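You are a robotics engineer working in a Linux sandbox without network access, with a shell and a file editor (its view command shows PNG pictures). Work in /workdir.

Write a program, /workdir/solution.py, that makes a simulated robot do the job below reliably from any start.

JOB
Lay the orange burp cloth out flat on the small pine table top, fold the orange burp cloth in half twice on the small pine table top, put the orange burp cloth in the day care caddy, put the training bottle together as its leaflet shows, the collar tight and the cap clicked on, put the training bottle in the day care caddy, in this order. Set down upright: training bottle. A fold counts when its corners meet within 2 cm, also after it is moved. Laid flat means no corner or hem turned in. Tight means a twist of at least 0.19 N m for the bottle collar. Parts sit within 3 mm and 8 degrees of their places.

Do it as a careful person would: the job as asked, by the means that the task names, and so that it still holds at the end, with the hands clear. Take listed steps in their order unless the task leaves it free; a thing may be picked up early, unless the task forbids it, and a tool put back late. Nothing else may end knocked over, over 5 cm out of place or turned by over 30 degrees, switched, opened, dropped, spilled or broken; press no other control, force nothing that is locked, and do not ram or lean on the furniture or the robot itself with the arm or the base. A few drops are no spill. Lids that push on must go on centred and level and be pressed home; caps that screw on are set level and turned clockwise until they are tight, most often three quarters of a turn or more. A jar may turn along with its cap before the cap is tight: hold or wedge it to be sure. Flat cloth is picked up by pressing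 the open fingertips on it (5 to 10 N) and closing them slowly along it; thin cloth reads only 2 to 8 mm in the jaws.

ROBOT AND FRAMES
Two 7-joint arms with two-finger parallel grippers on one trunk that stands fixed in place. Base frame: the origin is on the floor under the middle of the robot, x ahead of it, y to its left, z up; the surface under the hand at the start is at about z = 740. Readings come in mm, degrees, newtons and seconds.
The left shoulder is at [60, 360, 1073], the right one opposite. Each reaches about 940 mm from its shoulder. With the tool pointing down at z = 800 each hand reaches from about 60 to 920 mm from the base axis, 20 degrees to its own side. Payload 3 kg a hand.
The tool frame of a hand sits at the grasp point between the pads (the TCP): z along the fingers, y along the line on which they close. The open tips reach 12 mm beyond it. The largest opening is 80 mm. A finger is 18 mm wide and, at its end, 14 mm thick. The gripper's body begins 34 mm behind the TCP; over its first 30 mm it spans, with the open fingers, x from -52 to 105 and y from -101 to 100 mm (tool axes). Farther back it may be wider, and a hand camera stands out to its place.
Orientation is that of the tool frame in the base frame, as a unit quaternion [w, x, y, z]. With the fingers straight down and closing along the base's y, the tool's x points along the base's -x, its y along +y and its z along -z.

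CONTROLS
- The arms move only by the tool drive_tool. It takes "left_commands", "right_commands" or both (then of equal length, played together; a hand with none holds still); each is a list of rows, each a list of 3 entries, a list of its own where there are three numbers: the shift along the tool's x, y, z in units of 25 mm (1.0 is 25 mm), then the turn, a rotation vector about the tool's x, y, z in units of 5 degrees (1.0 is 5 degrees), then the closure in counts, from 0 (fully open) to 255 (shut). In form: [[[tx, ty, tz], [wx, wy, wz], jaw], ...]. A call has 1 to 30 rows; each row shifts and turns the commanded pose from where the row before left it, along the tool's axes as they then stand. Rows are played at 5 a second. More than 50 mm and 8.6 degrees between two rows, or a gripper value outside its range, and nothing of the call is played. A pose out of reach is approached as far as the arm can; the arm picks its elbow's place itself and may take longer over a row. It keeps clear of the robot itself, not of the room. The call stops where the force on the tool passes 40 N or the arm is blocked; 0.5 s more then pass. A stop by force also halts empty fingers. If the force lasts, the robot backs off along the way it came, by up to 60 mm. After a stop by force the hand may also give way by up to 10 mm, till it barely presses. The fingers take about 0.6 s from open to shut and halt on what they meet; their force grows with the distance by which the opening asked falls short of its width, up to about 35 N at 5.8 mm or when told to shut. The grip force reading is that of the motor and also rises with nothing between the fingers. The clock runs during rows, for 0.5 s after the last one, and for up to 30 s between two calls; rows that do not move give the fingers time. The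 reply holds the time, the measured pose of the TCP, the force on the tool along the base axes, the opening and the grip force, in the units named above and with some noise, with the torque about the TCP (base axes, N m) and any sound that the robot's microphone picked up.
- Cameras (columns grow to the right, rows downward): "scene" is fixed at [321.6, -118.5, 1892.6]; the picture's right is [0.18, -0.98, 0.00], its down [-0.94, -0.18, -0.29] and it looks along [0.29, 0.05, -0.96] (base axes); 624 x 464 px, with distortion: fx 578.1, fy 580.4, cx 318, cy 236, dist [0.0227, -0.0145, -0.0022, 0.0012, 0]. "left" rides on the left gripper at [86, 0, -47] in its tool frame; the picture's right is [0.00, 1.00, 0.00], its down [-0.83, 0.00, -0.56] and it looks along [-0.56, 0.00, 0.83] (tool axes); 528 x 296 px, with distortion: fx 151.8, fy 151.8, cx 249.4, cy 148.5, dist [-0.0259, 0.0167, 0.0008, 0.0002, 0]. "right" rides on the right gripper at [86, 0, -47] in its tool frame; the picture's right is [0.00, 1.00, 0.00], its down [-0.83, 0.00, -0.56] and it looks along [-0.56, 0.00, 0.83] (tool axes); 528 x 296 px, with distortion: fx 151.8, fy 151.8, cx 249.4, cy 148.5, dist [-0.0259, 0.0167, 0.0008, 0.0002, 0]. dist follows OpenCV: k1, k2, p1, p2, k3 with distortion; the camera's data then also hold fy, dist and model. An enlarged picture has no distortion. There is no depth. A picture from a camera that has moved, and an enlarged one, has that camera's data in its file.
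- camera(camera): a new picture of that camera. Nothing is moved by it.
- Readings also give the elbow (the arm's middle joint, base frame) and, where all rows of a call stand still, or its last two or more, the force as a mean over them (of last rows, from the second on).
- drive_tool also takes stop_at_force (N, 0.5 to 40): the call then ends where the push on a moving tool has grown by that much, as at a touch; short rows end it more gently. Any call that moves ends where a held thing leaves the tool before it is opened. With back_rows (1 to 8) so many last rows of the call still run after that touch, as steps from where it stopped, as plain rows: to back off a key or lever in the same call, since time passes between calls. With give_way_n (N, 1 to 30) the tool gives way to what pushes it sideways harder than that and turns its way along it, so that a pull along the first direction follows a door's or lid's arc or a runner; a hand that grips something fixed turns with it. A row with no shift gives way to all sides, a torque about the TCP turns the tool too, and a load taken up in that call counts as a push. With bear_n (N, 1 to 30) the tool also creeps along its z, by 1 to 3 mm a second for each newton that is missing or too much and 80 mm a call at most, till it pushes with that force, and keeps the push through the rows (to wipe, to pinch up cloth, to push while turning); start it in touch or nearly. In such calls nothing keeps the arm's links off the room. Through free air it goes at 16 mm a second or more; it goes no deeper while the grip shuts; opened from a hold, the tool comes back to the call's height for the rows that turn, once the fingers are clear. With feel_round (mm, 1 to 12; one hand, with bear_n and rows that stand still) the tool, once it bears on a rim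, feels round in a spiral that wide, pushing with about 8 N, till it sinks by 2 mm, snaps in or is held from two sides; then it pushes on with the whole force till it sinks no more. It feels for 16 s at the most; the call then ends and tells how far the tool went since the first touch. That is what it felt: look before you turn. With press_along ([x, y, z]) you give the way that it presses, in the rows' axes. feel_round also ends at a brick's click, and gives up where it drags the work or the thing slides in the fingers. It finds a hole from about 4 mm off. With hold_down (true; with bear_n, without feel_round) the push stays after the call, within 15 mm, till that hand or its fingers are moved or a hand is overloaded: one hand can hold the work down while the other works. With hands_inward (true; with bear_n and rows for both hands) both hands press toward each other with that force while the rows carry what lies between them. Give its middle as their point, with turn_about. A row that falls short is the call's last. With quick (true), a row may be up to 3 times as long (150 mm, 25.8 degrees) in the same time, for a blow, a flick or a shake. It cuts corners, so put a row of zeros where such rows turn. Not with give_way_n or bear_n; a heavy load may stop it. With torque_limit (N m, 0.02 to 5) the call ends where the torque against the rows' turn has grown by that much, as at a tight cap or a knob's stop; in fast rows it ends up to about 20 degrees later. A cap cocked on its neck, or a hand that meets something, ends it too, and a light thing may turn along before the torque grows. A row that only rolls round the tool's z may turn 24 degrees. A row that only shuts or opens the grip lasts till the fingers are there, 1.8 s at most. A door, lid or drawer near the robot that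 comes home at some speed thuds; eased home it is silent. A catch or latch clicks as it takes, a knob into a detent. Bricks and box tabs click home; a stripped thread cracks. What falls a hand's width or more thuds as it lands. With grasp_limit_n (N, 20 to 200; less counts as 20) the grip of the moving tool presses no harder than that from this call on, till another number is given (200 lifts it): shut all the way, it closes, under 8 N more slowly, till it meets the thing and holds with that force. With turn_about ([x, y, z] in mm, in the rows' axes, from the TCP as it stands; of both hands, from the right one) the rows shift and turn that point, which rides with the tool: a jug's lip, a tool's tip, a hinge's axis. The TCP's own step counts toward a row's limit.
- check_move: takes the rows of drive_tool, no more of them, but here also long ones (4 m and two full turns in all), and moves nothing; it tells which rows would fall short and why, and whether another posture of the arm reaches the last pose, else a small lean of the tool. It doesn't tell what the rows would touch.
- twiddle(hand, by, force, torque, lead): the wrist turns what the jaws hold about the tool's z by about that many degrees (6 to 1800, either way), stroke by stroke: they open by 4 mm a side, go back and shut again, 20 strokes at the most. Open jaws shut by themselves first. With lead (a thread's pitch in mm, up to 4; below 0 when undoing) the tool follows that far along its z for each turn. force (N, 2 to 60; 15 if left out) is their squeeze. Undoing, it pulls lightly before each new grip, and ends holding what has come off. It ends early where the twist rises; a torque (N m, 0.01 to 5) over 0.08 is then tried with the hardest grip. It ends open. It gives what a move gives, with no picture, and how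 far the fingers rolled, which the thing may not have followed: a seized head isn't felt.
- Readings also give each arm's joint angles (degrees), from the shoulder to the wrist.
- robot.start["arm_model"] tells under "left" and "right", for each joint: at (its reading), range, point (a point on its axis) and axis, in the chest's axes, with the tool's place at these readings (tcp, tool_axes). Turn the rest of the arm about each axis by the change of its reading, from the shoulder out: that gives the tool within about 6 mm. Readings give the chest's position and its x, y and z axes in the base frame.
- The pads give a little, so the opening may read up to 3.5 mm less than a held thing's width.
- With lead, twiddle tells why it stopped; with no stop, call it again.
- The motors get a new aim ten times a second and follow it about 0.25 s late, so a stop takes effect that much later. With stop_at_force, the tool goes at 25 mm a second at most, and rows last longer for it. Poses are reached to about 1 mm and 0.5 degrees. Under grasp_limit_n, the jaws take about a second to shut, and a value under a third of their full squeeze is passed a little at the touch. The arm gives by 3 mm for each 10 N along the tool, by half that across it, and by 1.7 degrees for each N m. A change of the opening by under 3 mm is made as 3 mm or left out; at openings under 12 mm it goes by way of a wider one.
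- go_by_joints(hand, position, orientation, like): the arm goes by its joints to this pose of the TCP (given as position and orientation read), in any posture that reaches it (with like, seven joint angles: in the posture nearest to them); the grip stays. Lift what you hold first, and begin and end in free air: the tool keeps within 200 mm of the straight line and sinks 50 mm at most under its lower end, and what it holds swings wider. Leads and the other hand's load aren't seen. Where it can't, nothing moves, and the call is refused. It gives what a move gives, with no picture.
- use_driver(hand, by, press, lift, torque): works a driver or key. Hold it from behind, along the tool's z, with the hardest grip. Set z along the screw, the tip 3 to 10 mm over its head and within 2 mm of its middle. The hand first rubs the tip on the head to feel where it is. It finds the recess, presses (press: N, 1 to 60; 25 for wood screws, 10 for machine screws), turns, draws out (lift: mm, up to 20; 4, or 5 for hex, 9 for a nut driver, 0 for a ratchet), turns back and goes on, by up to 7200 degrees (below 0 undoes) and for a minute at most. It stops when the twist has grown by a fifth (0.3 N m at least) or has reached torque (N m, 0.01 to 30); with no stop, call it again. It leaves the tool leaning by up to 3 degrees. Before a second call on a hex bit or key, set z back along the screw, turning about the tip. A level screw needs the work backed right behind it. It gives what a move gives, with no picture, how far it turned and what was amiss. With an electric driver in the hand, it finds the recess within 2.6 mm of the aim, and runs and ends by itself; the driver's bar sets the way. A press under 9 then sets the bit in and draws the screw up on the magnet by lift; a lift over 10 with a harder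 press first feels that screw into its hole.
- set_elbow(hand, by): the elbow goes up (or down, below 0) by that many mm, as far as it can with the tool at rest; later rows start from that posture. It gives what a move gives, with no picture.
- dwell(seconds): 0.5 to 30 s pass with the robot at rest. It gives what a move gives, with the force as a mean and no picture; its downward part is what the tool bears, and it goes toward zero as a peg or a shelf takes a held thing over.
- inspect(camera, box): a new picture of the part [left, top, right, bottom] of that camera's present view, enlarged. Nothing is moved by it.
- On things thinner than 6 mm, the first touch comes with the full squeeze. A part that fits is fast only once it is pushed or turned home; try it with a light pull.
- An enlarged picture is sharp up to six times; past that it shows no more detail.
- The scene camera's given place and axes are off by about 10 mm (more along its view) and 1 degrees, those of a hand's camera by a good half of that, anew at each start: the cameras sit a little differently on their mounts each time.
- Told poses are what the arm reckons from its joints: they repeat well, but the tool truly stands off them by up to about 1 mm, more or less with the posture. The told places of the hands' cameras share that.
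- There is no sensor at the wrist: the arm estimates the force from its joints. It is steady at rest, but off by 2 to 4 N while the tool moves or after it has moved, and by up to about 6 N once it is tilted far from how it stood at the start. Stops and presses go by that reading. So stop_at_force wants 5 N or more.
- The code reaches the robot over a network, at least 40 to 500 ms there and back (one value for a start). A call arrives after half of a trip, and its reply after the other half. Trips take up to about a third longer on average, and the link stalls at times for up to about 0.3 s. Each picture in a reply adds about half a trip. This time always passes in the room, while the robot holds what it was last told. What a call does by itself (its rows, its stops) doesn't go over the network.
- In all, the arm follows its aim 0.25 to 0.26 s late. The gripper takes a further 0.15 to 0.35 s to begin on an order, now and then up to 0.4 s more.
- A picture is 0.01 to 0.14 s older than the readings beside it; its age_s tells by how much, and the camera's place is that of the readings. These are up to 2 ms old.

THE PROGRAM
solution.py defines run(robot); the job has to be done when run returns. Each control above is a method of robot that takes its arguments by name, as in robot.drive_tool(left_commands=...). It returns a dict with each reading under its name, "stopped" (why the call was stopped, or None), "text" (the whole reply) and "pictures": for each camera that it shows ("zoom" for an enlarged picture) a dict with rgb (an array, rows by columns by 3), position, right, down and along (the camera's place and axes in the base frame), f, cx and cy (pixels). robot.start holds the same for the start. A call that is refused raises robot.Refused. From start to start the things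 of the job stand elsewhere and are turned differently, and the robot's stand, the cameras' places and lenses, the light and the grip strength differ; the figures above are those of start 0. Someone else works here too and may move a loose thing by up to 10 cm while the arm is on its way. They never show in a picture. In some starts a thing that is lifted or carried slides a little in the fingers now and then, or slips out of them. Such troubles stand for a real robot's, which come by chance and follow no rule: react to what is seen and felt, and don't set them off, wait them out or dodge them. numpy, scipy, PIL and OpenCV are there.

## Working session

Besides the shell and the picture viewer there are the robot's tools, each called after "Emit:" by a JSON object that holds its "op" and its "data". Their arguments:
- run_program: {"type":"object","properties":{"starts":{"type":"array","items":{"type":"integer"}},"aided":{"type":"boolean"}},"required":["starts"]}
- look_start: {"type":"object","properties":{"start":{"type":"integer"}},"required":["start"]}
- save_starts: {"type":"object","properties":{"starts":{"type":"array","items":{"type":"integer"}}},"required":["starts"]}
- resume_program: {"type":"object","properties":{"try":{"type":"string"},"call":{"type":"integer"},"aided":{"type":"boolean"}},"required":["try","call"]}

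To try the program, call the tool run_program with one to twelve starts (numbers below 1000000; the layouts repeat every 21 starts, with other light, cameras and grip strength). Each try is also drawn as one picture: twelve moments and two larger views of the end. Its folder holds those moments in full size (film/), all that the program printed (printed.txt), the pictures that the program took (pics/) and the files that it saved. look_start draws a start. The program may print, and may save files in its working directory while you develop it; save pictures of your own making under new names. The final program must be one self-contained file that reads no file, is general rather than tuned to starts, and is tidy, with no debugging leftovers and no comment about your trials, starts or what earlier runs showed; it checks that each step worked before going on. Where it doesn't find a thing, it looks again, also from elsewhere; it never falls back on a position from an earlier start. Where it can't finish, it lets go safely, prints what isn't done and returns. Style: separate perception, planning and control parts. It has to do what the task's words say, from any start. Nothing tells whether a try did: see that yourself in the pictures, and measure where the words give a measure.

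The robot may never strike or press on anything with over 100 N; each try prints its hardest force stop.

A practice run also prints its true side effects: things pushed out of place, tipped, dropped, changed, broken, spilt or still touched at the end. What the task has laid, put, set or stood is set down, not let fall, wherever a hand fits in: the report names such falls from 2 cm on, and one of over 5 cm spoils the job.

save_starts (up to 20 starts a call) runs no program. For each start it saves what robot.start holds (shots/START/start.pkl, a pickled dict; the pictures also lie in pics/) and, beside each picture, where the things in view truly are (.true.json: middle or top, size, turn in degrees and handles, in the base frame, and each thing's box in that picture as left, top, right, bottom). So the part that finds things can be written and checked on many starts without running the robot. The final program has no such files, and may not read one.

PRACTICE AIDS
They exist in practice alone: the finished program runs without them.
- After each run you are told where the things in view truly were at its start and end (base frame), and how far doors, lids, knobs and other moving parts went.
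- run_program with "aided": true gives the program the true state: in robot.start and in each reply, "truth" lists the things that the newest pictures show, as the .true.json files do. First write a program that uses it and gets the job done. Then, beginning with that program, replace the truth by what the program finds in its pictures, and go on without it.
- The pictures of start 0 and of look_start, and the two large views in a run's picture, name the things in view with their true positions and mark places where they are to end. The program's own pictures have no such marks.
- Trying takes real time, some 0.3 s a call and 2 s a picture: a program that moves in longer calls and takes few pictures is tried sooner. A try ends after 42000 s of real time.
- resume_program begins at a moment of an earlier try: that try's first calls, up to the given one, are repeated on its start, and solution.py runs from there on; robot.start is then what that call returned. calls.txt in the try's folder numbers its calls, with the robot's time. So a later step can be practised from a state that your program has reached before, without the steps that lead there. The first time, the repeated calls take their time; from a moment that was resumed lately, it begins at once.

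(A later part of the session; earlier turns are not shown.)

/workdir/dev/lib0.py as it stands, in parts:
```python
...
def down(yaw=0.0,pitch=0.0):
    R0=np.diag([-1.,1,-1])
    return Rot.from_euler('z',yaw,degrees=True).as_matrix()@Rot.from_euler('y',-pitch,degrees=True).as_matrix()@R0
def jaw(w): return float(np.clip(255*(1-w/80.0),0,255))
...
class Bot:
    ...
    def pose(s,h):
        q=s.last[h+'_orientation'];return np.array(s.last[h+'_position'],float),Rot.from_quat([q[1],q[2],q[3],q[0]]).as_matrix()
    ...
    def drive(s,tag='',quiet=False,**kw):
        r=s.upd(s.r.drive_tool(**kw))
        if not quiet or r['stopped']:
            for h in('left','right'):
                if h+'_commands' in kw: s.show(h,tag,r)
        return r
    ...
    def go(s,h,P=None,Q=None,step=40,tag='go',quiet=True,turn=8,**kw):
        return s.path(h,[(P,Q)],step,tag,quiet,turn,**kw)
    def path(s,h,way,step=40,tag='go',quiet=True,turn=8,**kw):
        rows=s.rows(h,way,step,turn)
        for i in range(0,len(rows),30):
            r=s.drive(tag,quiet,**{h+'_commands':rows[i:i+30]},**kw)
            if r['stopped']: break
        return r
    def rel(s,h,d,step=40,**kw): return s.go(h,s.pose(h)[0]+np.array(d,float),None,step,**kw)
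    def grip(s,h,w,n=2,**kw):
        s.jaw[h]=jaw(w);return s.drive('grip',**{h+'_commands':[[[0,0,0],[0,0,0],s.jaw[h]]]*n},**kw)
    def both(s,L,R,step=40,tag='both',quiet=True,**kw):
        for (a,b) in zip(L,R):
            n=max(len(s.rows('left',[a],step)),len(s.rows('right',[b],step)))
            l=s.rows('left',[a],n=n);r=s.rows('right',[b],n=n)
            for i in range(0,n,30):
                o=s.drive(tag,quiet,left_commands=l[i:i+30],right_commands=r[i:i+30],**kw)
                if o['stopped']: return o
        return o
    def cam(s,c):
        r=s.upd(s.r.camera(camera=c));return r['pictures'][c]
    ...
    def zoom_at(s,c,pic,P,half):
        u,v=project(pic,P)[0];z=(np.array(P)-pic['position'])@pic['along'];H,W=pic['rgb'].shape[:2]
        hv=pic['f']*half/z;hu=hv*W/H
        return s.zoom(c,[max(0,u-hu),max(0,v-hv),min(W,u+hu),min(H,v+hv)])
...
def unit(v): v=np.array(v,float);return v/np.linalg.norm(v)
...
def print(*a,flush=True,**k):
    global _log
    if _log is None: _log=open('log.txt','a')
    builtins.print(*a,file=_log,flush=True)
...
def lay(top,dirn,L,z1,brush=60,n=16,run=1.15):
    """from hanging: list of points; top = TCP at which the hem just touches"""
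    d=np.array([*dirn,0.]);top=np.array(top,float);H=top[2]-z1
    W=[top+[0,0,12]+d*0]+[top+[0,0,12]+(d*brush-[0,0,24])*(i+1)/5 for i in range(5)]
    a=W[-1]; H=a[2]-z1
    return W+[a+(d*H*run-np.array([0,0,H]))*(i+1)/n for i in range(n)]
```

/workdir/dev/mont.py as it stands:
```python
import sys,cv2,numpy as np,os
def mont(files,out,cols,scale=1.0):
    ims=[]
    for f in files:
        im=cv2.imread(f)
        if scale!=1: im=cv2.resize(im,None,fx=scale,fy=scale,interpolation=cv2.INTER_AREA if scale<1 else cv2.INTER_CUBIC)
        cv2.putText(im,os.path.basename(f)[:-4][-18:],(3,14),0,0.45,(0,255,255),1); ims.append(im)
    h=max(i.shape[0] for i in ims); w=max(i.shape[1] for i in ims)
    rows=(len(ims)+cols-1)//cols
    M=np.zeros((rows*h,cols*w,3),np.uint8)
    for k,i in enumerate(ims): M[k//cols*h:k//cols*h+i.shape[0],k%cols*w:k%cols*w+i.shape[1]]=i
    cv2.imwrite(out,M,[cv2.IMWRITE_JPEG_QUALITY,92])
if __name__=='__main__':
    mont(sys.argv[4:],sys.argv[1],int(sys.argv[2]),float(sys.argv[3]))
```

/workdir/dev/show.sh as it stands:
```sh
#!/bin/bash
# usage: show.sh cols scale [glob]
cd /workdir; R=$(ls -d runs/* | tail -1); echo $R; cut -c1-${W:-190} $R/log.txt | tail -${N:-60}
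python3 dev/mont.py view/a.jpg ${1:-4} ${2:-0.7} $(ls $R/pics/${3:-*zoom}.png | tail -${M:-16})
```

Emit:
{"op": "resume_program", "data": {"try": "018_start15", "call": 35, "aided": true}}

```text
start 15: the program ran to its end; ended at 88 s after 23 calls; force stops 0; side effects: none; picture: runs/022_start15/film.png
truly, at the start (base frame, mm): orange burp cloth middle [606.0, -102.0, 751.0], its own corners [[505.0, -196.0, 741.0], [737.0, -275.0, 746.0], [709.0, -6.0, 741.0], [475.0, 71.0, 742.0]], 59% lying open; small pine table top top [760.0, -82.0, 740.0], turned 90.0 degrees; day caddy top [620.0, -395.0, 744.0], turned -90.0 degrees; training bottle middle [621.0, 231.0, 789.0], turned 8.0 degrees; name band middle [774.0, 111.0, 749.0], turned 20.0 degrees; handle ring middle [487.0, 285.0, 757.0], turned -90.0 degrees; air vent middle [473.0, 146.0, 751.0], turned 128.0 degrees; bottle nipple middle [608.0, 148.0, 758.0], turned 151.0 degrees; bottle collar middle [636.0, 323.0, 752.0], turned -114.0 degrees; travel cap middle [807.0, 231.0, 761.0], turned -62.0 degrees; day care caddy middle [620.0, -395.0, 770.0], turned -90.0 degrees; lemon bar middle [550.0, 483.0, 754.0], turned -89.0 degrees; chocolate chip blondie middle [660.0, 483.0, 754.0], turned -93.0 degrees; small baking sheet middle [605.0, 520.0, 746.0], turned -90.0 degrees; fudge brownie middle [550.0, 558.0, 754.0], turned -87.0 degrees; raspberry bar middle [660.0, 558.0, 754.0], turned -91.0 degrees
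truly, at the end (base frame, mm): orange burp cloth middle [631.0, -54.0, 743.0], its own corners [[536.0, -215.0, 742.0], [556.0, -239.0, 741.0], [599.0, 135.0, 741.0], [584.0, 135.0, 741.0]], 49% lying open; small pine table top top [760.0, -82.0, 740.0], turned 90.0 degrees; training bottle middle [621.0, 236.0, 789.0], turned 9.0 degrees; name band middle [775.0, 112.0, 749.0], turned 19.0 degrees; handle ring middle [487.0, 285.0, 757.0], turned -90.0 degrees; air vent middle [473.0, 146.0, 751.0], turned 128.0 degrees; bottle nipple middle [608.0, 156.0, 758.0], turned 153.0 degrees; bottle collar middle [636.0, 323.0, 752.0], turned -114.0 degrees; travel cap middle [807.0, 231.0, 761.0], turned -62.0 degrees; bottle leaflet middle [960.0, -11.0, 873.0], turned -90.0 degrees; chocolate chip blondie middle [660.0, 483.0, 754.0], turned -93.0 degrees; lemon bar middle [550.0, 483.0, 754.0], turned -89.0 degrees; small baking sheet middle [605.0, 520.0, 746.0], turned -90.0 degrees
```

```bash
M=3 N=30 W=150 /workdir/dev/show.sh 3 0.8
```

```text
runs/022_start15
   CLOTH [[568, -247, 741], [574, -251, 741], [581, 121, 741], [561, 122, 741]] top 768.0 open 0.49 sides [  7. 372.  20. 369.] diag [368. 373.] {}
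TRIAL 62 78 14 [633.   -63.75]
[65.3/16] touch right [632.8, -62.3, 754.1] F=[-1.5, 0.2, -0.7] w=77.8 g=0.0 ['stopped in row 10 (right hand): the force on the tool changed by as mu'
[66.6/21] multi right [634.1, -62.2, 753.6] F=[-2.4, -0.4, 13.7] w=77.8 g=0.6 
[70.4/44] multi right [635.1, -61.2, 754.0] F=[-1.9, 1.0, 13.4] w=2.5 g=42.9 
[71.4/50] go right [632.6, -62.7, 765.1] F=[-0.9, 1.3, -1.3] w=2.5 g=43.0 
   CLOTH [[541, -186, 743], [562, -211, 741], [599, 91, 742], [582, 87, 741]] top 785.0 open 0.38 sides [ 33. 304.  17. 276.] diag [283. 299.] {}
   CLOTH [[534, -217, 742], [554, -241, 741], [598, 117, 741], [582, 117, 741]] top 765.0 open 0.48 sides [ 31. 361.  16. 337.] diag [340. 359.] {}
[84.5/83] touch right [619.7, 87.9, 754.6] F=[-1.8, 0.5, 0.2] w=0.0 g=33.1 ['stopped in row 10 (right hand): the force on the tool changed by as mu']
[85.8/88] press right [619.4, 87.9, 754.3] F=[-2.6, -0.6, 2.4] w=0.0 g=33.0 
[87.0/94] multi right [621.1, 106.6, 754.3] F=[0.0, -3.3, 7.3] w=0.0 g=32.9 
   CLOTH [[536, -215, 742], [556, -239, 741], [599, 135, 741], [584, 135, 741]] top 764.0 open 0.49 sides [ 31. 376.  15. 353.] diag [356. 375.] {}
```

View /workdir/view/a.jpg

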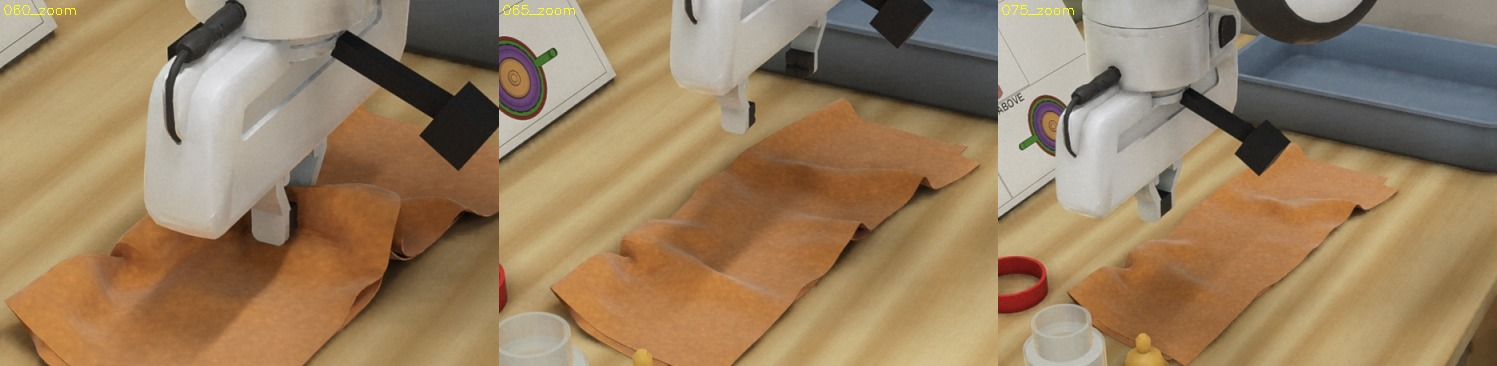

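```bash
cd /workdir; cat > dev/clothx.py <<'EOF'
from lib0 import *
class X:
    def __init__(s,robot,at=(610,-60,790)):
        s.b=Bot(robot); s.sc=s.b.cam('scene'); s.at=at
    def snap(s,P=None,hf=170):
        s.b.zoom_at('scene',s.sc,s.at if P is None else P,hf); t=s.b.truth['orange burp cloth']; c=np.array(t['own_corners'])
        print('   C',c.astype(int).tolist(),'top',t['top_z'],t['lies_open'],'gaps',[int(np.linalg.norm(c[i]-c[j])) for i,j in ((0,1),(3,2),(0,3),(1,2),(0,2),(1,3))]); return c[:,:2]
    def fold1(s,c,W=42,side=45,bias=4,F=7,z1=764,wipe=30):
        b=s.b
        u=unit(c[1]-c[0]+c[2]-c[3]); v=np.array([-u[1],u[0]]); yaw=np.degrees(np.arctan2(u[1],u[0]))
        P={'right':(c[1]+c[0])/2+side*v-bias*u,'left':(c[2]+c[3])/2-side*v-bias*u}; Y={'right':yaw-90,'left':yaw+90}
        b.jaw={'left':jaw(W),'right':jaw(W)}
        for z in (900,775): b.both([([*P['left'],z],down(Y['left']))],[([*P['right'],z],down(Y['right']))],step=25)
        b.pinch2(['left','right'],W,F=F,dw=6)
        p0={h:b.pose(h)[0] for h in P}; L=136-W/2
        b.many({h:(p0[h]+[0,0,L+15],None) for h in P},14)
        way={h:lay(p0[h]+[*(-100*u),L],u,L,z1) for h in P}
        b.many({h:(way[h][0]+[0,0,5],None) for h in P},20)
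        b.multi({h:[(q,down(Y[h])) for q in way[h]] for h in P},quiet=False)
        b.multi({h:[(None,None)]*1 for h in P},[14])
        b.many({h:(b.pose(h)[0]+[*(wipe*u),8],None) for h in P},6)
        b.many({h:(b.pose(h)[0]+[0,0,150],None) for h in P},30); return s.snap()
    def fold2(s,c,W=78,dx=75,F=12,dw=6,bias=0,z1=768,snaps=True):
        b=s.b; h='right'
        v=unit(c[2]+c[3]-c[0]-c[1]); u=np.array([v[1],-v[0]]); yaw=np.degrees(np.arctan2(u[1],u[0]))
        P=c.mean(0)+dx*u-bias*v; b.jaw[h]=jaw(W)
        for z in (900,785): b.go(h,[*P,z],down(yaw),25)
        b.pinch2([h],W,F=F,z0=762,dw=dw)
        p0=b.pose(h)[0]; L=186-W/2
        b.go(h,p0+[0,0,L*.4],None,12,quiet=False); s.snap()
        b.go(h,p0+[0,0,L+25],None,12,quiet=False); s.snap()
        way=lay(p0+[*(-130*v),L+10],v,L,z1,run=1.1)
        b.go(h,way[0]+[0,0,5],None,20)
        for a,z in ((0,12),(12,22)):
            b.multi({h:[(q,down(yaw)) for q in way[a:z]]}); s.snap()
        b.grip(h,20,n=1,quiet=True); b.rel(h,[*(40*v),12],6); b.rel(h,[0,0,150],30); c=s.snap()
        s.snap([*c.mean(0),745],70); return c
EOF
cat > solution.py <<'EOF'
import sys; sys.path.insert(0,'/workdir/dev')
from clothx import *
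def run(robot):
    x=X(robot); c=x.snap()
    c=x.fold1(c)
    x.b.go('left',[620,300,1200],down(90))
    c=x.fold2(c)
EOF
```

```text
(no output)
```

Emit:
{"op": "resume_program", "data": {"try": "013_start15", "call": 10, "aided": true}}

```text
start 15: the program ran to its end; ended at 96 s after 39 calls; force stops 0; side effects: none; picture: runs/023_start15/film.png
truly, at the start (base frame, mm): orange burp cloth middle [606.0, -102.0, 751.0], its own corners [[505.0, -196.0, 741.0], [737.0, -275.0, 746.0], [709.0, -6.0, 741.0], [475.0, 71.0, 742.0]], 59% lying open; small pine table top top [760.0, -82.0, 740.0], turned 90.0 degrees; day caddy top [620.0, -395.0, 744.0], turned -90.0 degrees; training bottle middle [621.0, 231.0, 789.0], turned 8.0 degrees; name band middle [774.0, 111.0, 749.0], turned 20.0 degrees; handle ring middle [487.0, 285.0, 757.0], turned -90.0 degrees; air vent middle [473.0, 146.0, 751.0], turned 128.0 degrees; bottle nipple middle [608.0, 148.0, 758.0], turned 151.0 degrees; bottle collar middle [636.0, 323.0, 752.0], turned -114.0 degrees; travel cap middle [807.0, 231.0, 761.0], turned -62.0 degrees; day care caddy middle [620.0, -395.0, 770.0], turned -90.0 degrees; lemon bar middle [550.0, 483.0, 754.0], turned -89.0 degrees; chocolate chip blondie middle [660.0, 483.0, 754.0], turned -93.0 degrees; small baking sheet middle [605.0, 520.0, 746.0], turned -90.0 degrees; fudge brownie middle [550.0, 558.0, 754.0], turned -87.0 degrees; raspberry bar middle [660.0, 558.0, 754.0], turned -91.0 degrees
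truly, at the end (base frame, mm): orange burp cloth middle [625.0, -54.0, 745.0], its own corners [[567.0, -154.0, 741.0], [587.0, -163.0, 741.0], [599.0, -156.0, 741.0], [563.0, -134.0, 741.0]], 27% lying open; small pine table top top [760.0, -82.0, 740.0], turned 90.0 degrees; training bottle middle [621.0, 231.0, 789.0], turned 8.0 degrees; name band middle [775.0, 112.0, 749.0], turned 19.0 degrees; handle ring middle [487.0, 285.0, 757.0], turned -90.0 degrees; air vent middle [473.0, 146.0, 751.0], turned 128.0 degrees; bottle nipple middle [608.0, 148.0, 758.0], turned 151.0 degrees; bottle collar middle [636.0, 323.0, 752.0], turned -114.0 degrees; travel cap middle [807.0, 231.0, 761.0], turned -62.0 degrees; bottle leaflet middle [960.0, -11.0, 873.0], turned -90.0 degrees
```

```bash
M=7 N=30 W=150 /workdir/dev/show.sh 4 0.7; grep -n inspect $(ls -d /workdir/runs/* | tail -1)/calls.txt | cut -d: -f2 | tr '\n' ';'
```

```text
runs/023_start15
   C [[470, -242, 741], [747, -252, 741], [740, 121, 741], [464, 119, 741]] top 749.0 0.97 gaps [277, 276, 361, 373, 452, 466]
[28.1/12] touch left [597.9, 75.8, 753.2] F=[0.2, 0.8, 1.5] w=41.7 g=0.2 ['stopped in row 7 (left hand): the force on the tool changed by as much']
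[31.0/22] touch right [605.7, -201.5, 753.7] F=[-1.1, 1.0, 0.1] w=42.3 g=0.1 ['stopped in row 6 (right hand): the force on the tool changed by as muc'
[33.1/30] multi left [598.3, 75.6, 753.0] F=[-1.4, 1.0, 7.0] w=41.7 g=0.1 
[33.1/30] multi right [606.8, -201.0, 753.5] F=[-1.0, 0.4, 5.5] w=41.7 g=0.0 
[39.3/55] multi left [598.3, 75.5, 753.0] F=[-0.1, 1.6, 7.8] w=1.4 g=43.2 
[39.3/55] multi right [606.1, -201.3, 753.4] F=[-1.3, 0.4, 5.4] w=1.7 g=43.5 
[48.8/102] multi left [664.5, 74.9, 763.5] F=[-0.5, 0.7, 0.8] w=1.4 g=43.3 
[48.8/102] multi right [672.1, -202.8, 763.7] F=[-1.3, 0.3, 0.4] w=1.7 g=42.8 
   C [[553, -251, 741], [557, -253, 741], [560, 117, 742], [544, 117, 741]] top 759.0 0.5 gaps [4, 16, 368, 370, 368, 370]
[68.8/149] touch right [628.4, -66.3, 754.2] F=[-2.3, 0.6, 0.5] w=78.4 g=0.4 ['stopped in row 8 (right hand): the force on the tool changed by as muc'
[70.0/153] multi right [629.2, -65.9, 753.9] F=[-4.7, -2.2, 10.7] w=78.4 g=0.1 
[76.5/184] multi right [630.1, -65.2, 754.1] F=[-1.8, -0.4, -0.4] w=11.5 g=0.0 ['stopped in row 11 (right hand): the held thing left the tool; the com
[78.3/194] multi right [631.8, -64.0, 753.8] F=[-2.7, -0.7, 12.2] w=2.5 g=42.7 
[80.0/203] go right [630.5, -65.7, 806.2] F=[-1.0, 0.7, -0.9] w=2.2 g=42.8 
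   C [[556, -204, 742], [567, -217, 741], [567, 78, 742], [548, 71, 741]] top 822.0 0.39 gaps [17, 20, 275, 295, 282, 288]
[82.8/218] go right [631.7, -63.5, 926.0] F=[-0.6, 0.4, -1.5] w=2.2 g=42.8 
   C [[566, -85, 750], [591, -88, 741], [596, -68, 741], [557, -72, 754]] top 942.0 0.07 gaps [26, 41, 16, 20, 35, 39]
   C [[564, -181, 741], [587, -192, 741], [599, -185, 741], [564, -158, 741]] top 865.0 0.16 gaps [25, 44, 23, 13, 35, 41]
   C [[567, -154, 741], [587, -163, 741], [599, -156, 741], [563, -134, 741]] top 784.0 0.23 gaps [21, 42, 20, 13, 32, 37]
   C [[567, -154, 741], [587, -163, 741], [599, -156, 741], [563, -134, 741]] top 773.0 0.27 gaps [21, 42, 20, 13, 32, 37]
   C [[567, -154, 741], [587, -163, 741], [599, -156, 741], [563, -134, 741]] top 773.0 0.27 gaps [21, 42, 20, 13, 32, 37]
10 21.1 s inspect;12 21.4 s inspect;27 58.1 s inspect;37 80.1 s inspect;39 82.9 s inspect;42 88.1 s inspect;44 90.9 s inspect;48 96.0 s inspect;49 96.2 s inspect;
```

View /workdir/view/a.jpg

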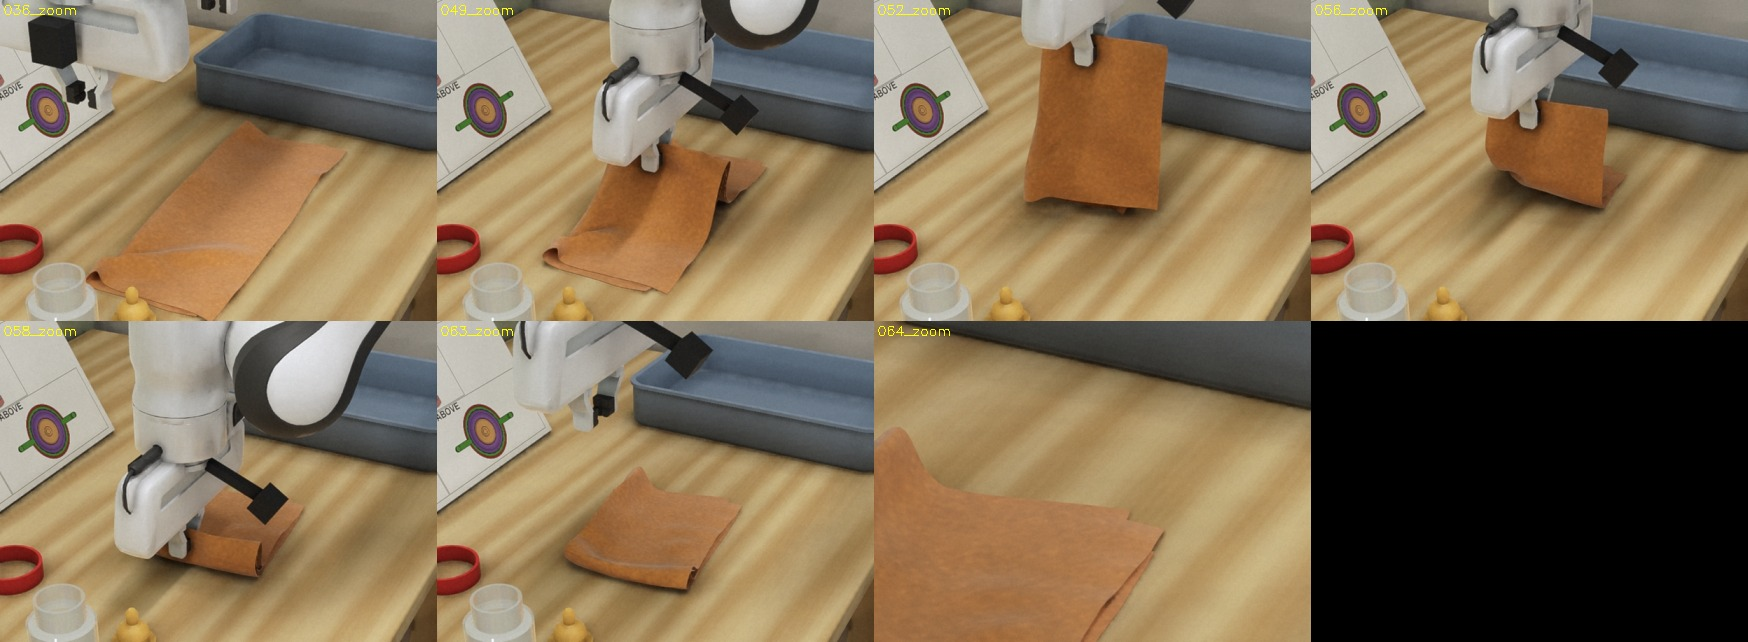

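```bash
cd /workdir; cat > solution.py <<'EOF'
import sys; sys.path.insert(0,'/workdir/dev')
from clothx import *
def run(robot):
    x=X(robot); c=x.snap()
    x.b.go('left',[620,300,1200],down(90))
    c=x.fold2(c,dx=28,F=14,dw=8)
EOF
```

```text
(no output)
```

Emit:
{"op": "resume_program", "data": {"try": "023_start15", "call": 27, "aided": true}}

```text
start 15: the program ran to its end; ended at 98 s after 23 calls; force stops 0; side effects: none; picture: runs/024_start15/film.png
truly, at the start (base frame, mm): orange burp cloth middle [606.0, -102.0, 751.0], its own corners [[505.0, -196.0, 741.0], [737.0, -275.0, 746.0], [709.0, -6.0, 741.0], [475.0, 71.0, 742.0]], 59% lying open; small pine table top top [760.0, -82.0, 740.0], turned 90.0 degrees; day caddy top [620.0, -395.0, 744.0], turned -90.0 degrees; training bottle middle [621.0, 231.0, 789.0], turned 8.0 degrees; name band middle [774.0, 111.0, 749.0], turned 20.0 degrees; handle ring middle [487.0, 285.0, 757.0], turned -90.0 degrees; air vent middle [473.0, 146.0, 751.0], turned 128.0 degrees; bottle nipple middle [608.0, 148.0, 758.0], turned 151.0 degrees; bottle collar middle [636.0, 323.0, 752.0], turned -114.0 degrees; travel cap middle [807.0, 231.0, 761.0], turned -62.0 degrees; day care caddy middle [620.0, -395.0, 770.0], turned -90.0 degrees; lemon bar middle [550.0, 483.0, 754.0], turned -89.0 degrees; chocolate chip blondie middle [660.0, 483.0, 754.0], turned -93.0 degrees; small baking sheet middle [605.0, 520.0, 746.0], turned -90.0 degrees; fudge brownie middle [550.0, 558.0, 754.0], turned -87.0 degrees; raspberry bar middle [660.0, 558.0, 754.0], turned -91.0 degrees
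truly, at the end (base frame, mm): orange burp cloth middle [603.0, -62.0, 746.0], its own corners [[511.0, -133.0, 741.0], [530.0, -153.0, 741.0], [552.0, -151.0, 741.0], [522.0, -120.0, 741.0]], 27% lying open; small pine table top top [760.0, -82.0, 740.0], turned 90.0 degrees; training bottle middle [621.0, 231.0, 789.0], turned 8.0 degrees; name band middle [775.0, 112.0, 749.0], turned 19.0 degrees; handle ring middle [487.0, 285.0, 757.0], turned -90.0 degrees; air vent middle [473.0, 146.0, 751.0], turned 128.0 degrees; bottle nipple middle [608.0, 148.0, 758.0], turned 151.0 degrees; bottle collar middle [636.0, 323.0, 752.0], turned -114.0 degrees; travel cap middle [807.0, 231.0, 761.0], turned -62.0 degrees; bottle leaflet middle [960.0, -11.0, 873.0], turned -90.0 degrees
```

```bash
M=6 N=30 W=150 /workdir/dev/show.sh 3 0.7; tail -1 $(ls -d /workdir/runs/* | tail -1)/calls.txt
```

```text
runs/024_start15
   C [[553, -251, 741], [557, -253, 741], [560, 117, 742], [544, 117, 741]] top 759.0 0.5 gaps [4, 16, 368, 370, 368, 370]
[69.2/16] touch right [581.9, -66.6, 754.7] F=[-1.9, 0.1, 0.6] w=78.1 g=0.4 ['stopped in row 8 (right hand): the force on the tool changed by as muc']
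[70.5/21] multi right [582.4, -66.3, 754.2] F=[-5.5, -1.1, 14.8] w=78.1 g=0.1 
[79.5/62] multi right [583.7, -65.9, 754.1] F=[-3.6, -2.3, 16.2] w=3.1 g=10.5 
[81.1/70] go right [581.0, -67.0, 804.7] F=[-1.3, -0.5, -2.2] w=2.8 g=10.0 
   C [[528, -201, 741], [544, -215, 741], [546, 79, 745], [522, 60, 741]] top 820.0 0.41 gaps [21, 30, 261, 294, 280, 275]
[84.1/86] go right [583.7, -65.6, 926.3] F=[-0.4, -0.4, -2.2] w=2.8 g=9.2 
   C [[526, -80, 764], [540, -66, 743], [560, -59, 744], [530, -52, 765]] top 941.0 0.09 gaps [28, 37, 28, 21, 44, 27]
   C [[519, -172, 741], [540, -195, 741], [559, -190, 741], [530, -148, 741]] top 864.0 0.19 gaps [31, 51, 26, 19, 43, 48]
   C [[511, -133, 741], [530, -153, 741], [552, -151, 741], [522, -120, 741]] top 784.0 0.25 gaps [27, 43, 17, 22, 44, 33]
   C [[511, -133, 741], [530, -153, 741], [552, -151, 741], [522, -120, 741]] top 772.0 0.27 gaps [27, 43, 17, 22, 44, 33]
   C [[511, -133, 741], [530, -153, 741], [552, -151, 741], [522, -120, 741]] top 772.0 0.27 gaps [27, 43, 17, 22, 44, 33]
50 97.5 s inspect
```

View /workdir/view/a.jpg

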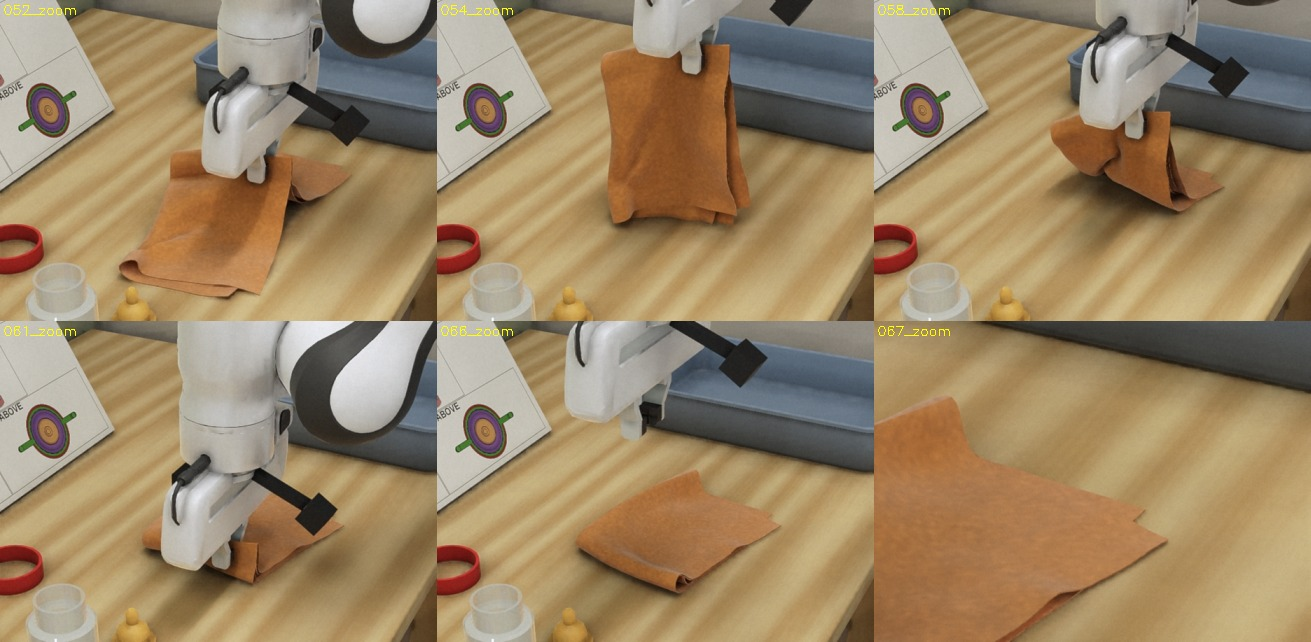

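```bash
cd /workdir; cat > solution.py <<'EOF'
import sys; sys.path.insert(0,'/workdir/dev')
from clothx import *
def run(robot):
    x=X(robot); c=x.snap(); b=x.b; h='right'
    b.go('left',[620,300,1200],down(90))
    v=unit(c[2]+c[3]-c[0]-c[1]); u=np.array([v[1],-v[0]]); yaw=np.degrees(np.arctan2(u[1],u[0]))
    P=c.mean(0)+50*u; b.jaw[h]=jaw(78)
    for z in (900,785): b.go(h,[*P,z],down(yaw),25)
    b.go(h,[*P,762],down(yaw),10)
    b.drive('touch',**{h+'_commands':[[[0,0,1.5/25],[0,0,0],b.jaw[h]]]*20},stop_at_force=5)
    b.multi({h:[(None,None)]*3},bear_n=12,quiet=False)
    print(b.last['right_orientation'])
    for w in (73,68,60,50,40,28,16,8,0):
        b.multi({h:[(None,None)]},[w],quiet=False,bear_n=12); x.snap([*P,760],55)
    b.rel(h,[0,0,40],10); x.snap(b.pose(h)[0]-[0,0,10],55)
    b.rel(h,[0,0,130],14); x.snap(b.pose(h)[0]-[0,0,10],55)
EOF
```

```text
(no output)
```

Emit:
{"op": "resume_program", "data": {"try": "023_start15", "call": 27, "aided": true}}

```text
start 15: the program ran to its end; ended at 90 s after 30 calls; force stops 0; side effects: burp cloth is still touched; picture: runs/025_start15/film.png
truly, at the start (base frame, mm): orange burp cloth middle [606.0, -102.0, 751.0], its own corners [[505.0, -196.0, 741.0], [737.0, -275.0, 746.0], [709.0, -6.0, 741.0], [475.0, 71.0, 742.0]], 59% lying open; small pine table top top [760.0, -82.0, 740.0], turned 90.0 degrees; day caddy top [620.0, -395.0, 744.0], turned -90.0 degrees; training bottle middle [621.0, 231.0, 789.0], turned 8.0 degrees; name band middle [774.0, 111.0, 749.0], turned 20.0 degrees; handle ring middle [487.0, 285.0, 757.0], turned -90.0 degrees; air vent middle [473.0, 146.0, 751.0], turned 128.0 degrees; bottle nipple middle [608.0, 148.0, 758.0], turned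 151.0 degrees; bottle collar middle [636.0, 323.0, 752.0], turned -114.0 degrees; travel cap middle [807.0, 231.0, 761.0], turned -62.0 degrees; day care caddy middle [620.0, -395.0, 770.0], turned -90.0 degrees; lemon bar middle [550.0, 483.0, 754.0], turned -89.0 degrees; chocolate chip blondie middle [660.0, 483.0, 754.0], turned -93.0 degrees; small baking sheet middle [605.0, 520.0, 746.0], turned -90.0 degrees; fudge brownie middle [550.0, 558.0, 754.0], turned -87.0 degrees; raspberry bar middle [660.0, 558.0, 754.0], turned -91.0 degrees
truly, at the end (base frame, mm): orange burp cloth middle [611.0, -65.0, 831.0], its own corners [[535.0, -69.0, 752.0], [542.0, -82.0, 741.0], [568.0, -53.0, 741.0], [542.0, -66.0, 752.0]], 10% lying open; small pine table top top [760.0, -82.0, 740.0], turned 90.0 degrees; day caddy top [620.0, -395.0, 744.0], turned -90.0 degrees; training bottle middle [621.0, 231.0, 789.0], turned 8.0 degrees; name band middle [775.0, 112.0, 749.0], turned 19.0 degrees; handle ring middle [487.0, 285.0, 757.0], turned -90.0 degrees; air vent middle [473.0, 146.0, 751.0], turned 128.0 degrees; bottle nipple middle [608.0, 148.0, 758.0], turned 151.0 degrees; bottle collar middle [636.0, 323.0, 752.0], turned -114.0 degrees; travel cap middle [807.0, 231.0, 761.0], turned -62.0 degrees; bottle leaflet middle [960.0, -11.0, 873.0], turned -90.0 degrees; day care caddy middle [620.0, -395.0, 770.0], turned -90.0 degrees
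```

```bash
M=11 N=30 W=130 /workdir/dev/show.sh 4 0.62
```

```text
runs/025_start15
   C [[553, -251, 741], [557, -253, 741], [560, 117, 742], [544, 117, 741]] top 759.0 0.5 gaps [4, 16, 368, 370, 368, 370]
[69.8/16] touch right [603.7, -67.7, 754.4] F=[-1.1, -0.8, -0.1] w=78.1 g=0.1 ['stopped in row 7 (right hand): the force on the to
[71.0/21] multi right [604.8, -66.8, 753.7] F=[-3.3, -2.8, 11.8] w=78.1 g=0.0 
[0.001, -0.002, 1.0, 0.0]
[72.5/27] multi right [605.5, -66.5, 753.9] F=[-1.8, -1.5, 12.8] w=73.1 g=0.0 
   C [[553, -246, 741], [556, -247, 741], [559, 115, 742], [543, 114, 741]] top 759.0 0.5 gaps [3, 16, 360, 362, 361, 361]
[74.1/34] multi right [605.7, -66.2, 753.9] F=[-1.0, -0.9, 12.3] w=67.8 g=0.1 
   C [[552, -243, 741], [556, -244, 741], [558, 112, 742], [542, 111, 741]] top 759.0 0.49 gaps [4, 16, 354, 356, 355, 355]
[75.8/41] multi right [605.7, -65.4, 753.8] F=[-0.6, -1.2, 12.0] w=58.2 g=1.5 
   C [[552, -240, 741], [555, -241, 741], [557, 110, 742], [541, 108, 741]] top 759.0 0.47 gaps [3, 16, 348, 351, 350, 349]
[77.2/47] multi right [605.7, -65.7, 753.8] F=[-1.1, -1.4, 11.9] w=48.2 g=1.3 
   C [[552, -235, 741], [555, -236, 741], [555, 104, 742], [538, 102, 741]] top 764.0 0.45 gaps [3, 17, 337, 340, 339, 338]
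[78.6/54] multi right [605.7, -65.6, 753.8] F=[-0.7, -0.8, 11.5] w=38.6 g=2.1 
   C [[552, -230, 741], [555, -231, 741], [554, 99, 742], [538, 97, 741]] top 767.0 0.44 gaps [3, 16, 327, 330, 329, 328]
[80.0/61] multi right [605.6, -65.9, 753.8] F=[-2.5, -0.6, 12.4] w=26.3 g=1.9 
   C [[551, -225, 741], [555, -227, 741], [554, 95, 742], [536, 91, 741]] top 768.0 0.43 gaps [4, 18, 316, 322, 320, 318]
[81.6/69] multi right [605.8, -65.4, 754.2] F=[-1.9, 0.9, -1.1] w=14.0 g=0.0 ['stopped in row 1 (right hand): the held thing left 
   C [[549, -220, 742], [557, -227, 741], [553, 95, 742], [534, 86, 741]] top 769.0 0.44 gaps [10, 21, 306, 322, 315, 313]
[83.0/77] multi right [607.1, -64.7, 753.8] F=[-4.0, 1.8, 13.8] w=8.4 g=3.0 
   C [[548, -218, 742], [557, -228, 741], [554, 96, 743], [533, 86, 741]] top 768.0 0.44 gaps [13, 23, 304, 324, 314, 314]
[85.0/87] multi right [607.4, -64.3, 753.8] F=[-2.7, 2.3, 9.8] w=2.5 g=43.1 
   C [[543, -213, 741], [557, -228, 741], [554, 95, 743], [533, 82, 741]] top 769.0 0.44 gaps [20, 24, 295, 323, 308, 310]
   C [[542, -212, 742], [556, -227, 741], [555, 89, 744], [533, 74, 741]] top 803.0 0.43 gaps [20, 26, 286, 316, 301, 301]
   C [[535, -69, 752], [542, -82, 741], [568, -53, 741], [542, -66, 752]] top 933.0 0.1 gaps [18, 31, 7, 38, 38, 19]
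```

View /workdir/view/a.jpg

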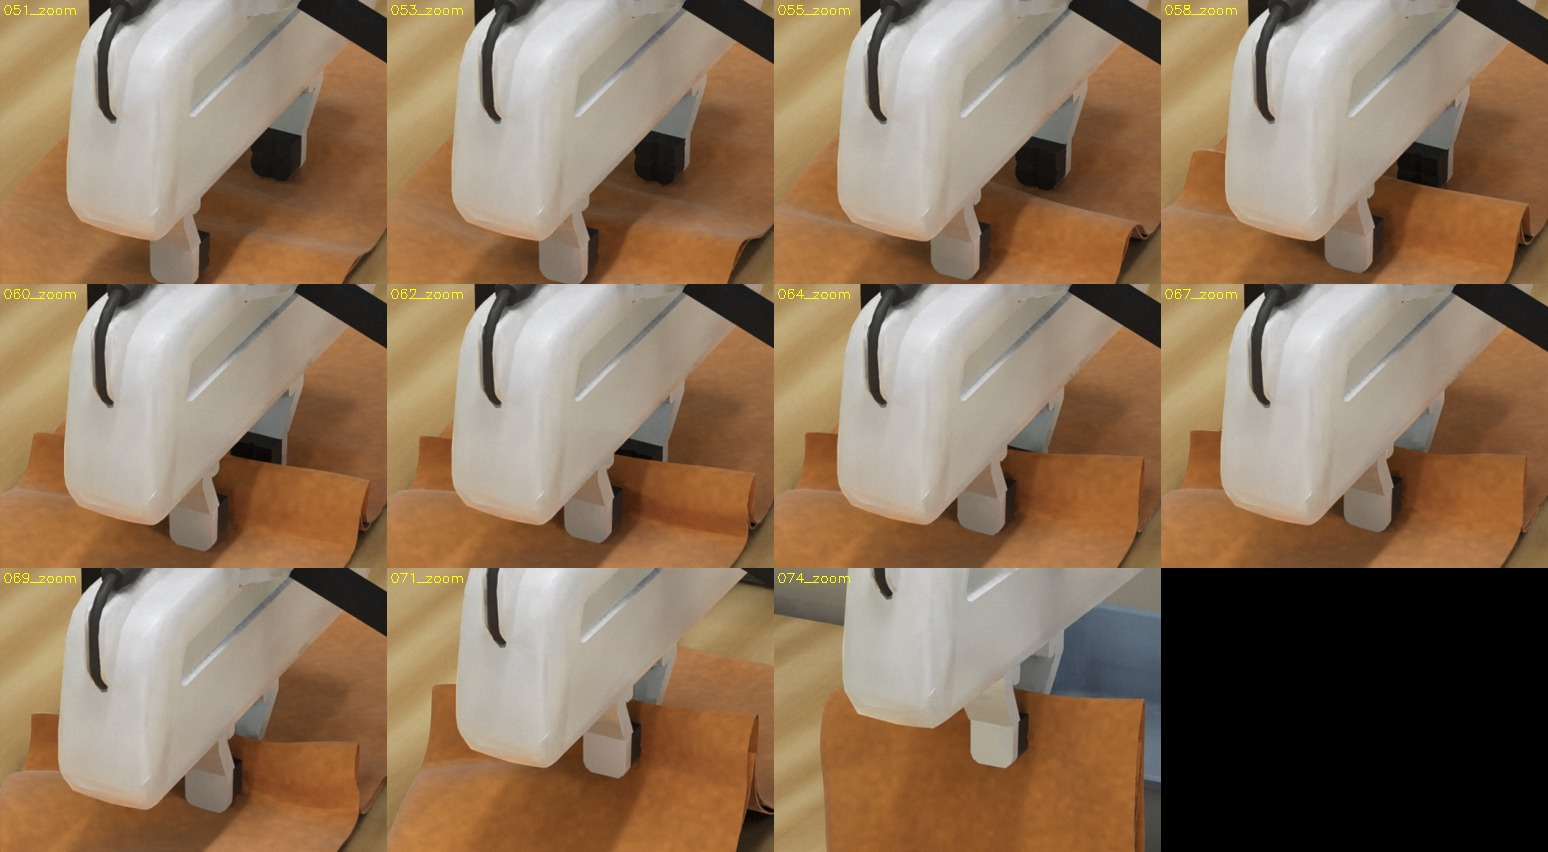

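```bash
cd /workdir; cat >> dev/lib0.py <<'EOF'
def _pinch3(s,hs,W,F=12,w1=34,up=1.5,dw=9,z0=762):
    for h in hs:
        s.go(h,[*s.pose(h)[0][:2],z0],None,10)
        s.drive('touch',quiet=True,**{h+'_commands':[[[0,0,1.5/25],[0,0,0],s.jaw[h]]]*20},stop_at_force=5)
    s.multi({h:[(None,None)]*3 for h in hs},bear_n=F,quiet=False)
    ws=list(np.linspace(W,w1,int(round((W-w1)/dw))+1)[1:])
    for k in range(3):
        r=s.multi({h:[(None,None)]*len(ws) for h in hs},ws,quiet=False,bear_n=F)
        if not r['stopped']: break
        w=max(s.last[h+'_width'] for h in hs); ws=[x for x in ws if x<w-3]
        if not ws: break
    s.drive('ease',**{h+'_commands':[[[0,0,-(0.3*max(0,s.last[h+'_force'][2])+up)/25],[0,0,0],s.jaw[h]]] for h in hs})
    for k in range(3):
        r=s.multi({h:[(None,None)]*2 for h in hs},[0,0],quiet=False)
        if not r['stopped']: break
Bot.pinch3=_pinch3
EOF
sed -i 's/def fold2(s,c,W=78,dx=75,F=12,dw=6,bias=0,z1=768,snaps=True):/def fold2(s,c,W=78,dx=75,F=12,bias=0,z1=768,**kw):/; s/b.pinch2(\[h\],W,F=F,z0=762,dw=dw)/b.pinch3([h],W,F=F,**kw); s.snap([*P,760],55)/; s/p0=b.pose(h)\[0\]; L=186-W\/2/p0=b.pose(h)[0]; L=186-24/' dev/clothx.py
cat > solution.py <<'EOF'
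import sys; sys.path.insert(0,'/workdir/dev')
from clothx import *
def run(robot):
    x=X(robot); c=x.snap()
    x.b.go('left',[620,300,1200],down(90))
    c=x.fold2(c,dx=52,F=12,w1=30,up=2)
EOF
```

```text
(no output)
```

Emit:
{"op": "resume_program", "data": {"try": "023_start15", "call": 27, "aided": true}}

```text
start 15: the program ran to its end; ended at 97 s after 26 calls; force stops 0; side effects: none; picture: runs/026_start15/film.png
truly, at the start (base frame, mm): orange burp cloth middle [606.0, -102.0, 751.0], its own corners [[505.0, -196.0, 741.0], [737.0, -275.0, 746.0], [709.0, -6.0, 741.0], [475.0, 71.0, 742.0]], 59% lying open; small pine table top top [760.0, -82.0, 740.0], turned 90.0 degrees; day caddy top [620.0, -395.0, 744.0], turned -90.0 degrees; training bottle middle [621.0, 231.0, 789.0], turned 8.0 degrees; name band middle [774.0, 111.0, 749.0], turned 20.0 degrees; handle ring middle [487.0, 285.0, 757.0], turned -90.0 degrees; air vent middle [473.0, 146.0, 751.0], turned 128.0 degrees; bottle nipple middle [608.0, 148.0, 758.0], turned 151.0 degrees; bottle collar middle [636.0, 323.0, 752.0], turned -114.0 degrees; travel cap middle [807.0, 231.0, 761.0], turned -62.0 degrees; day care caddy middle [620.0, -395.0, 770.0], turned -90.0 degrees; lemon bar middle [550.0, 483.0, 754.0], turned -89.0 degrees; chocolate chip blondie middle [660.0, 483.0, 754.0], turned -93.0 degrees; small baking sheet middle [605.0, 520.0, 746.0], turned -90.0 degrees; fudge brownie middle [550.0, 558.0, 754.0], turned -87.0 degrees; raspberry bar middle [660.0, 558.0, 754.0], turned -91.0 degrees
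truly, at the end (base frame, mm): orange burp cloth middle [610.0, -43.0, 746.0], its own corners [[526.0, -126.0, 741.0], [545.0, -145.0, 741.0], [581.0, -140.0, 741.0], [543.0, -112.0, 741.0]], 28% lying open; small pine table top top [760.0, -82.0, 740.0], turned 90.0 degrees; training bottle middle [621.0, 231.0, 789.0], turned 8.0 degrees; name band middle [775.0, 112.0, 749.0], turned 19.0 degrees; handle ring middle [487.0, 285.0, 757.0], turned -90.0 degrees; air vent middle [473.0, 146.0, 751.0], turned 128.0 degrees; bottle nipple middle [608.0, 148.0, 758.0], turned 151.0 degrees; bottle collar middle [636.0, 323.0, 752.0], turned -114.0 degrees; travel cap middle [807.0, 231.0, 761.0], turned -62.0 degrees; bottle leaflet middle [960.0, -11.0, 873.0], turned -90.0 degrees
```

```bash
M=7 N=30 W=130 /workdir/dev/show.sh 4 0.62; tail -1 $(ls -d /workdir/runs/* | tail -1)/calls.txt
```

```text
runs/026_start15
   C [[553, -251, 741], [557, -253, 741], [560, 117, 742], [544, 117, 741]] top 759.0 0.5 gaps [4, 16, 368, 370, 368, 370]
[69.0/16] touch right [605.3, -67.4, 754.3] F=[-1.5, 1.2, 0.7] w=78.1 g=0.4 ['stopped in row 7 (right hand): the force on the tool
[70.3/20] multi right [605.9, -66.7, 753.7] F=[-4.3, -0.9, 13.3] w=78.1 g=0.3 
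[72.1/29] multi right [607.2, -66.0, 753.9] F=[-3.0, -0.9, 11.9] w=30.5 g=2.3 
[72.9/32] ease right [605.7, -66.7, 753.9] F=[0.1, -0.2, 4.8] w=30.0 g=0.1 
[78.7/59] multi right [605.2, -66.3, 754.0] F=[-1.3, 0.2, 4.5] w=2.8 g=4.7 
   C [[544, -220, 742], [555, -229, 741], [558, 95, 743], [536, 85, 741]] top 771.0 0.43 gaps [14, 24, 305, 324, 315, 314]
[80.7/69] go right [605.2, -67.6, 816.9] F=[-1.7, 1.1, -1.4] w=2.8 g=4.8 
   C [[536, -195, 742], [548, -207, 741], [558, 66, 744], [535, 53, 741]] top 831.0 0.37 gaps [17, 26, 248, 273, 261, 260]
[83.7/82] go right [605.9, -65.8, 941.3] F=[-1.7, 0.1, -2.5] w=2.8 g=4.8 
   C [[536, -77, 775], [546, -66, 756], [576, -57, 755], [539, -62, 776]] top 956.0 0.07 gaps [24, 42, 15, 31, 48, 21]
   C [[529, -142, 741], [542, -154, 741], [582, -153, 741], [544, -117, 741]] top 874.0 0.17 gaps [17, 52, 29, 40, 54, 37]
   C [[527, -127, 741], [545, -145, 741], [581, -140, 741], [543, -112, 741]] top 783.0 0.25 gaps [25, 47, 21, 36, 55, 33]
   C [[526, -126, 741], [545, -145, 741], [581, -140, 741], [543, -112, 741]] top 771.0 0.28 gaps [26, 47, 22, 36, 56, 33]
   C [[526, -126, 741], [545, -145, 741], [581, -140, 741], [543, -112, 741]] top 771.0 0.28 gaps [26, 47, 22, 36, 56, 33]
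53 97.3 s inspect
```

View /workdir/view/a.jpg

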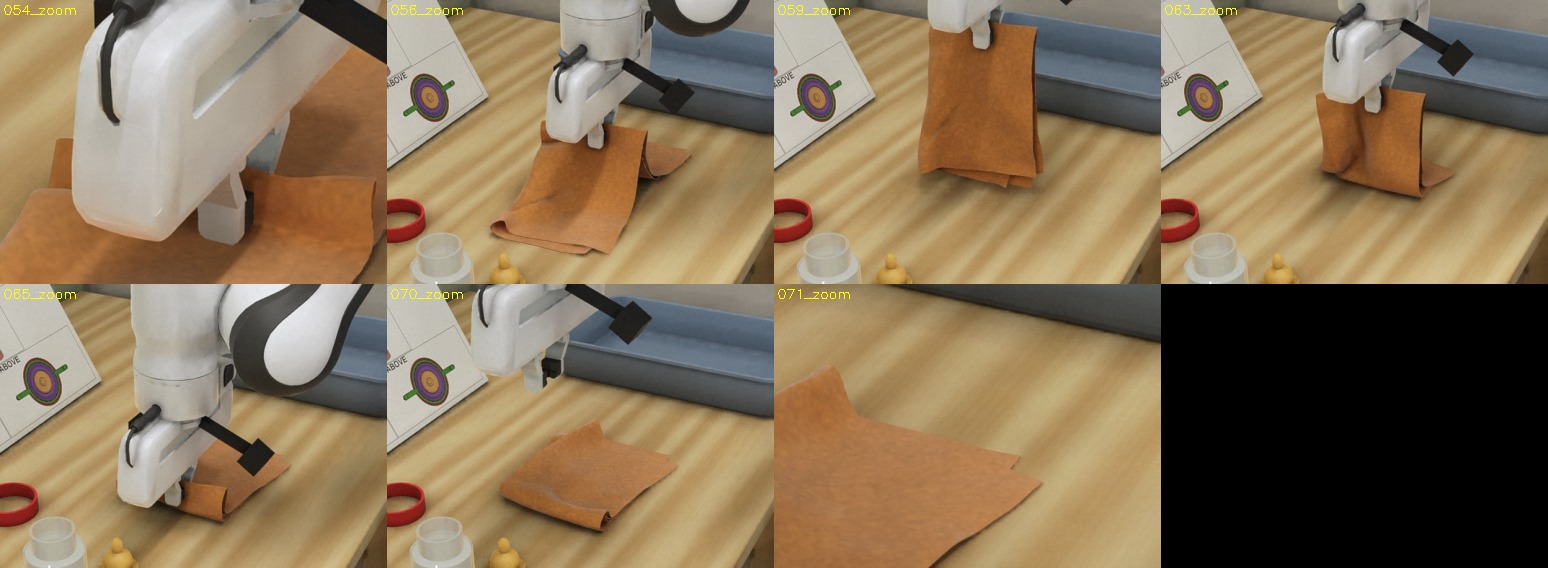

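```bash
cd /workdir; python3 - <<'EOF'
s=open('dev/lib0.py').read()
old=s[s.index("    s.drive('ease'"):s.index("    for k in range(3):\n        r=s.multi({h:[(None,None)]*2")]
new='''    z={h:s.pose(h)[0][2] for h in hs}
    for k in range(8):
        need={h:(0.6*F if k==0 else z[h]+up-s.pose(h)[0][2]) for h in hs}
        need={h:d for h,d in need.items() if d>0.4}
        if not need: break
        s.drive('ease',**{h+'_commands':[[[0,0,-d/25],[0,0,0],s.jaw[h]]] for h,d in need.items()})
'''
open('dev/lib0.py','w').write(s.replace(old,new))
EOF
sed -i 's/c=x.fold2(c,dx=52,F=12,w1=30,up=2)/c=x.fold2(c,dx=60,F=12,w1=34,up=3)/' solution.py
```

```text
(no output)
```

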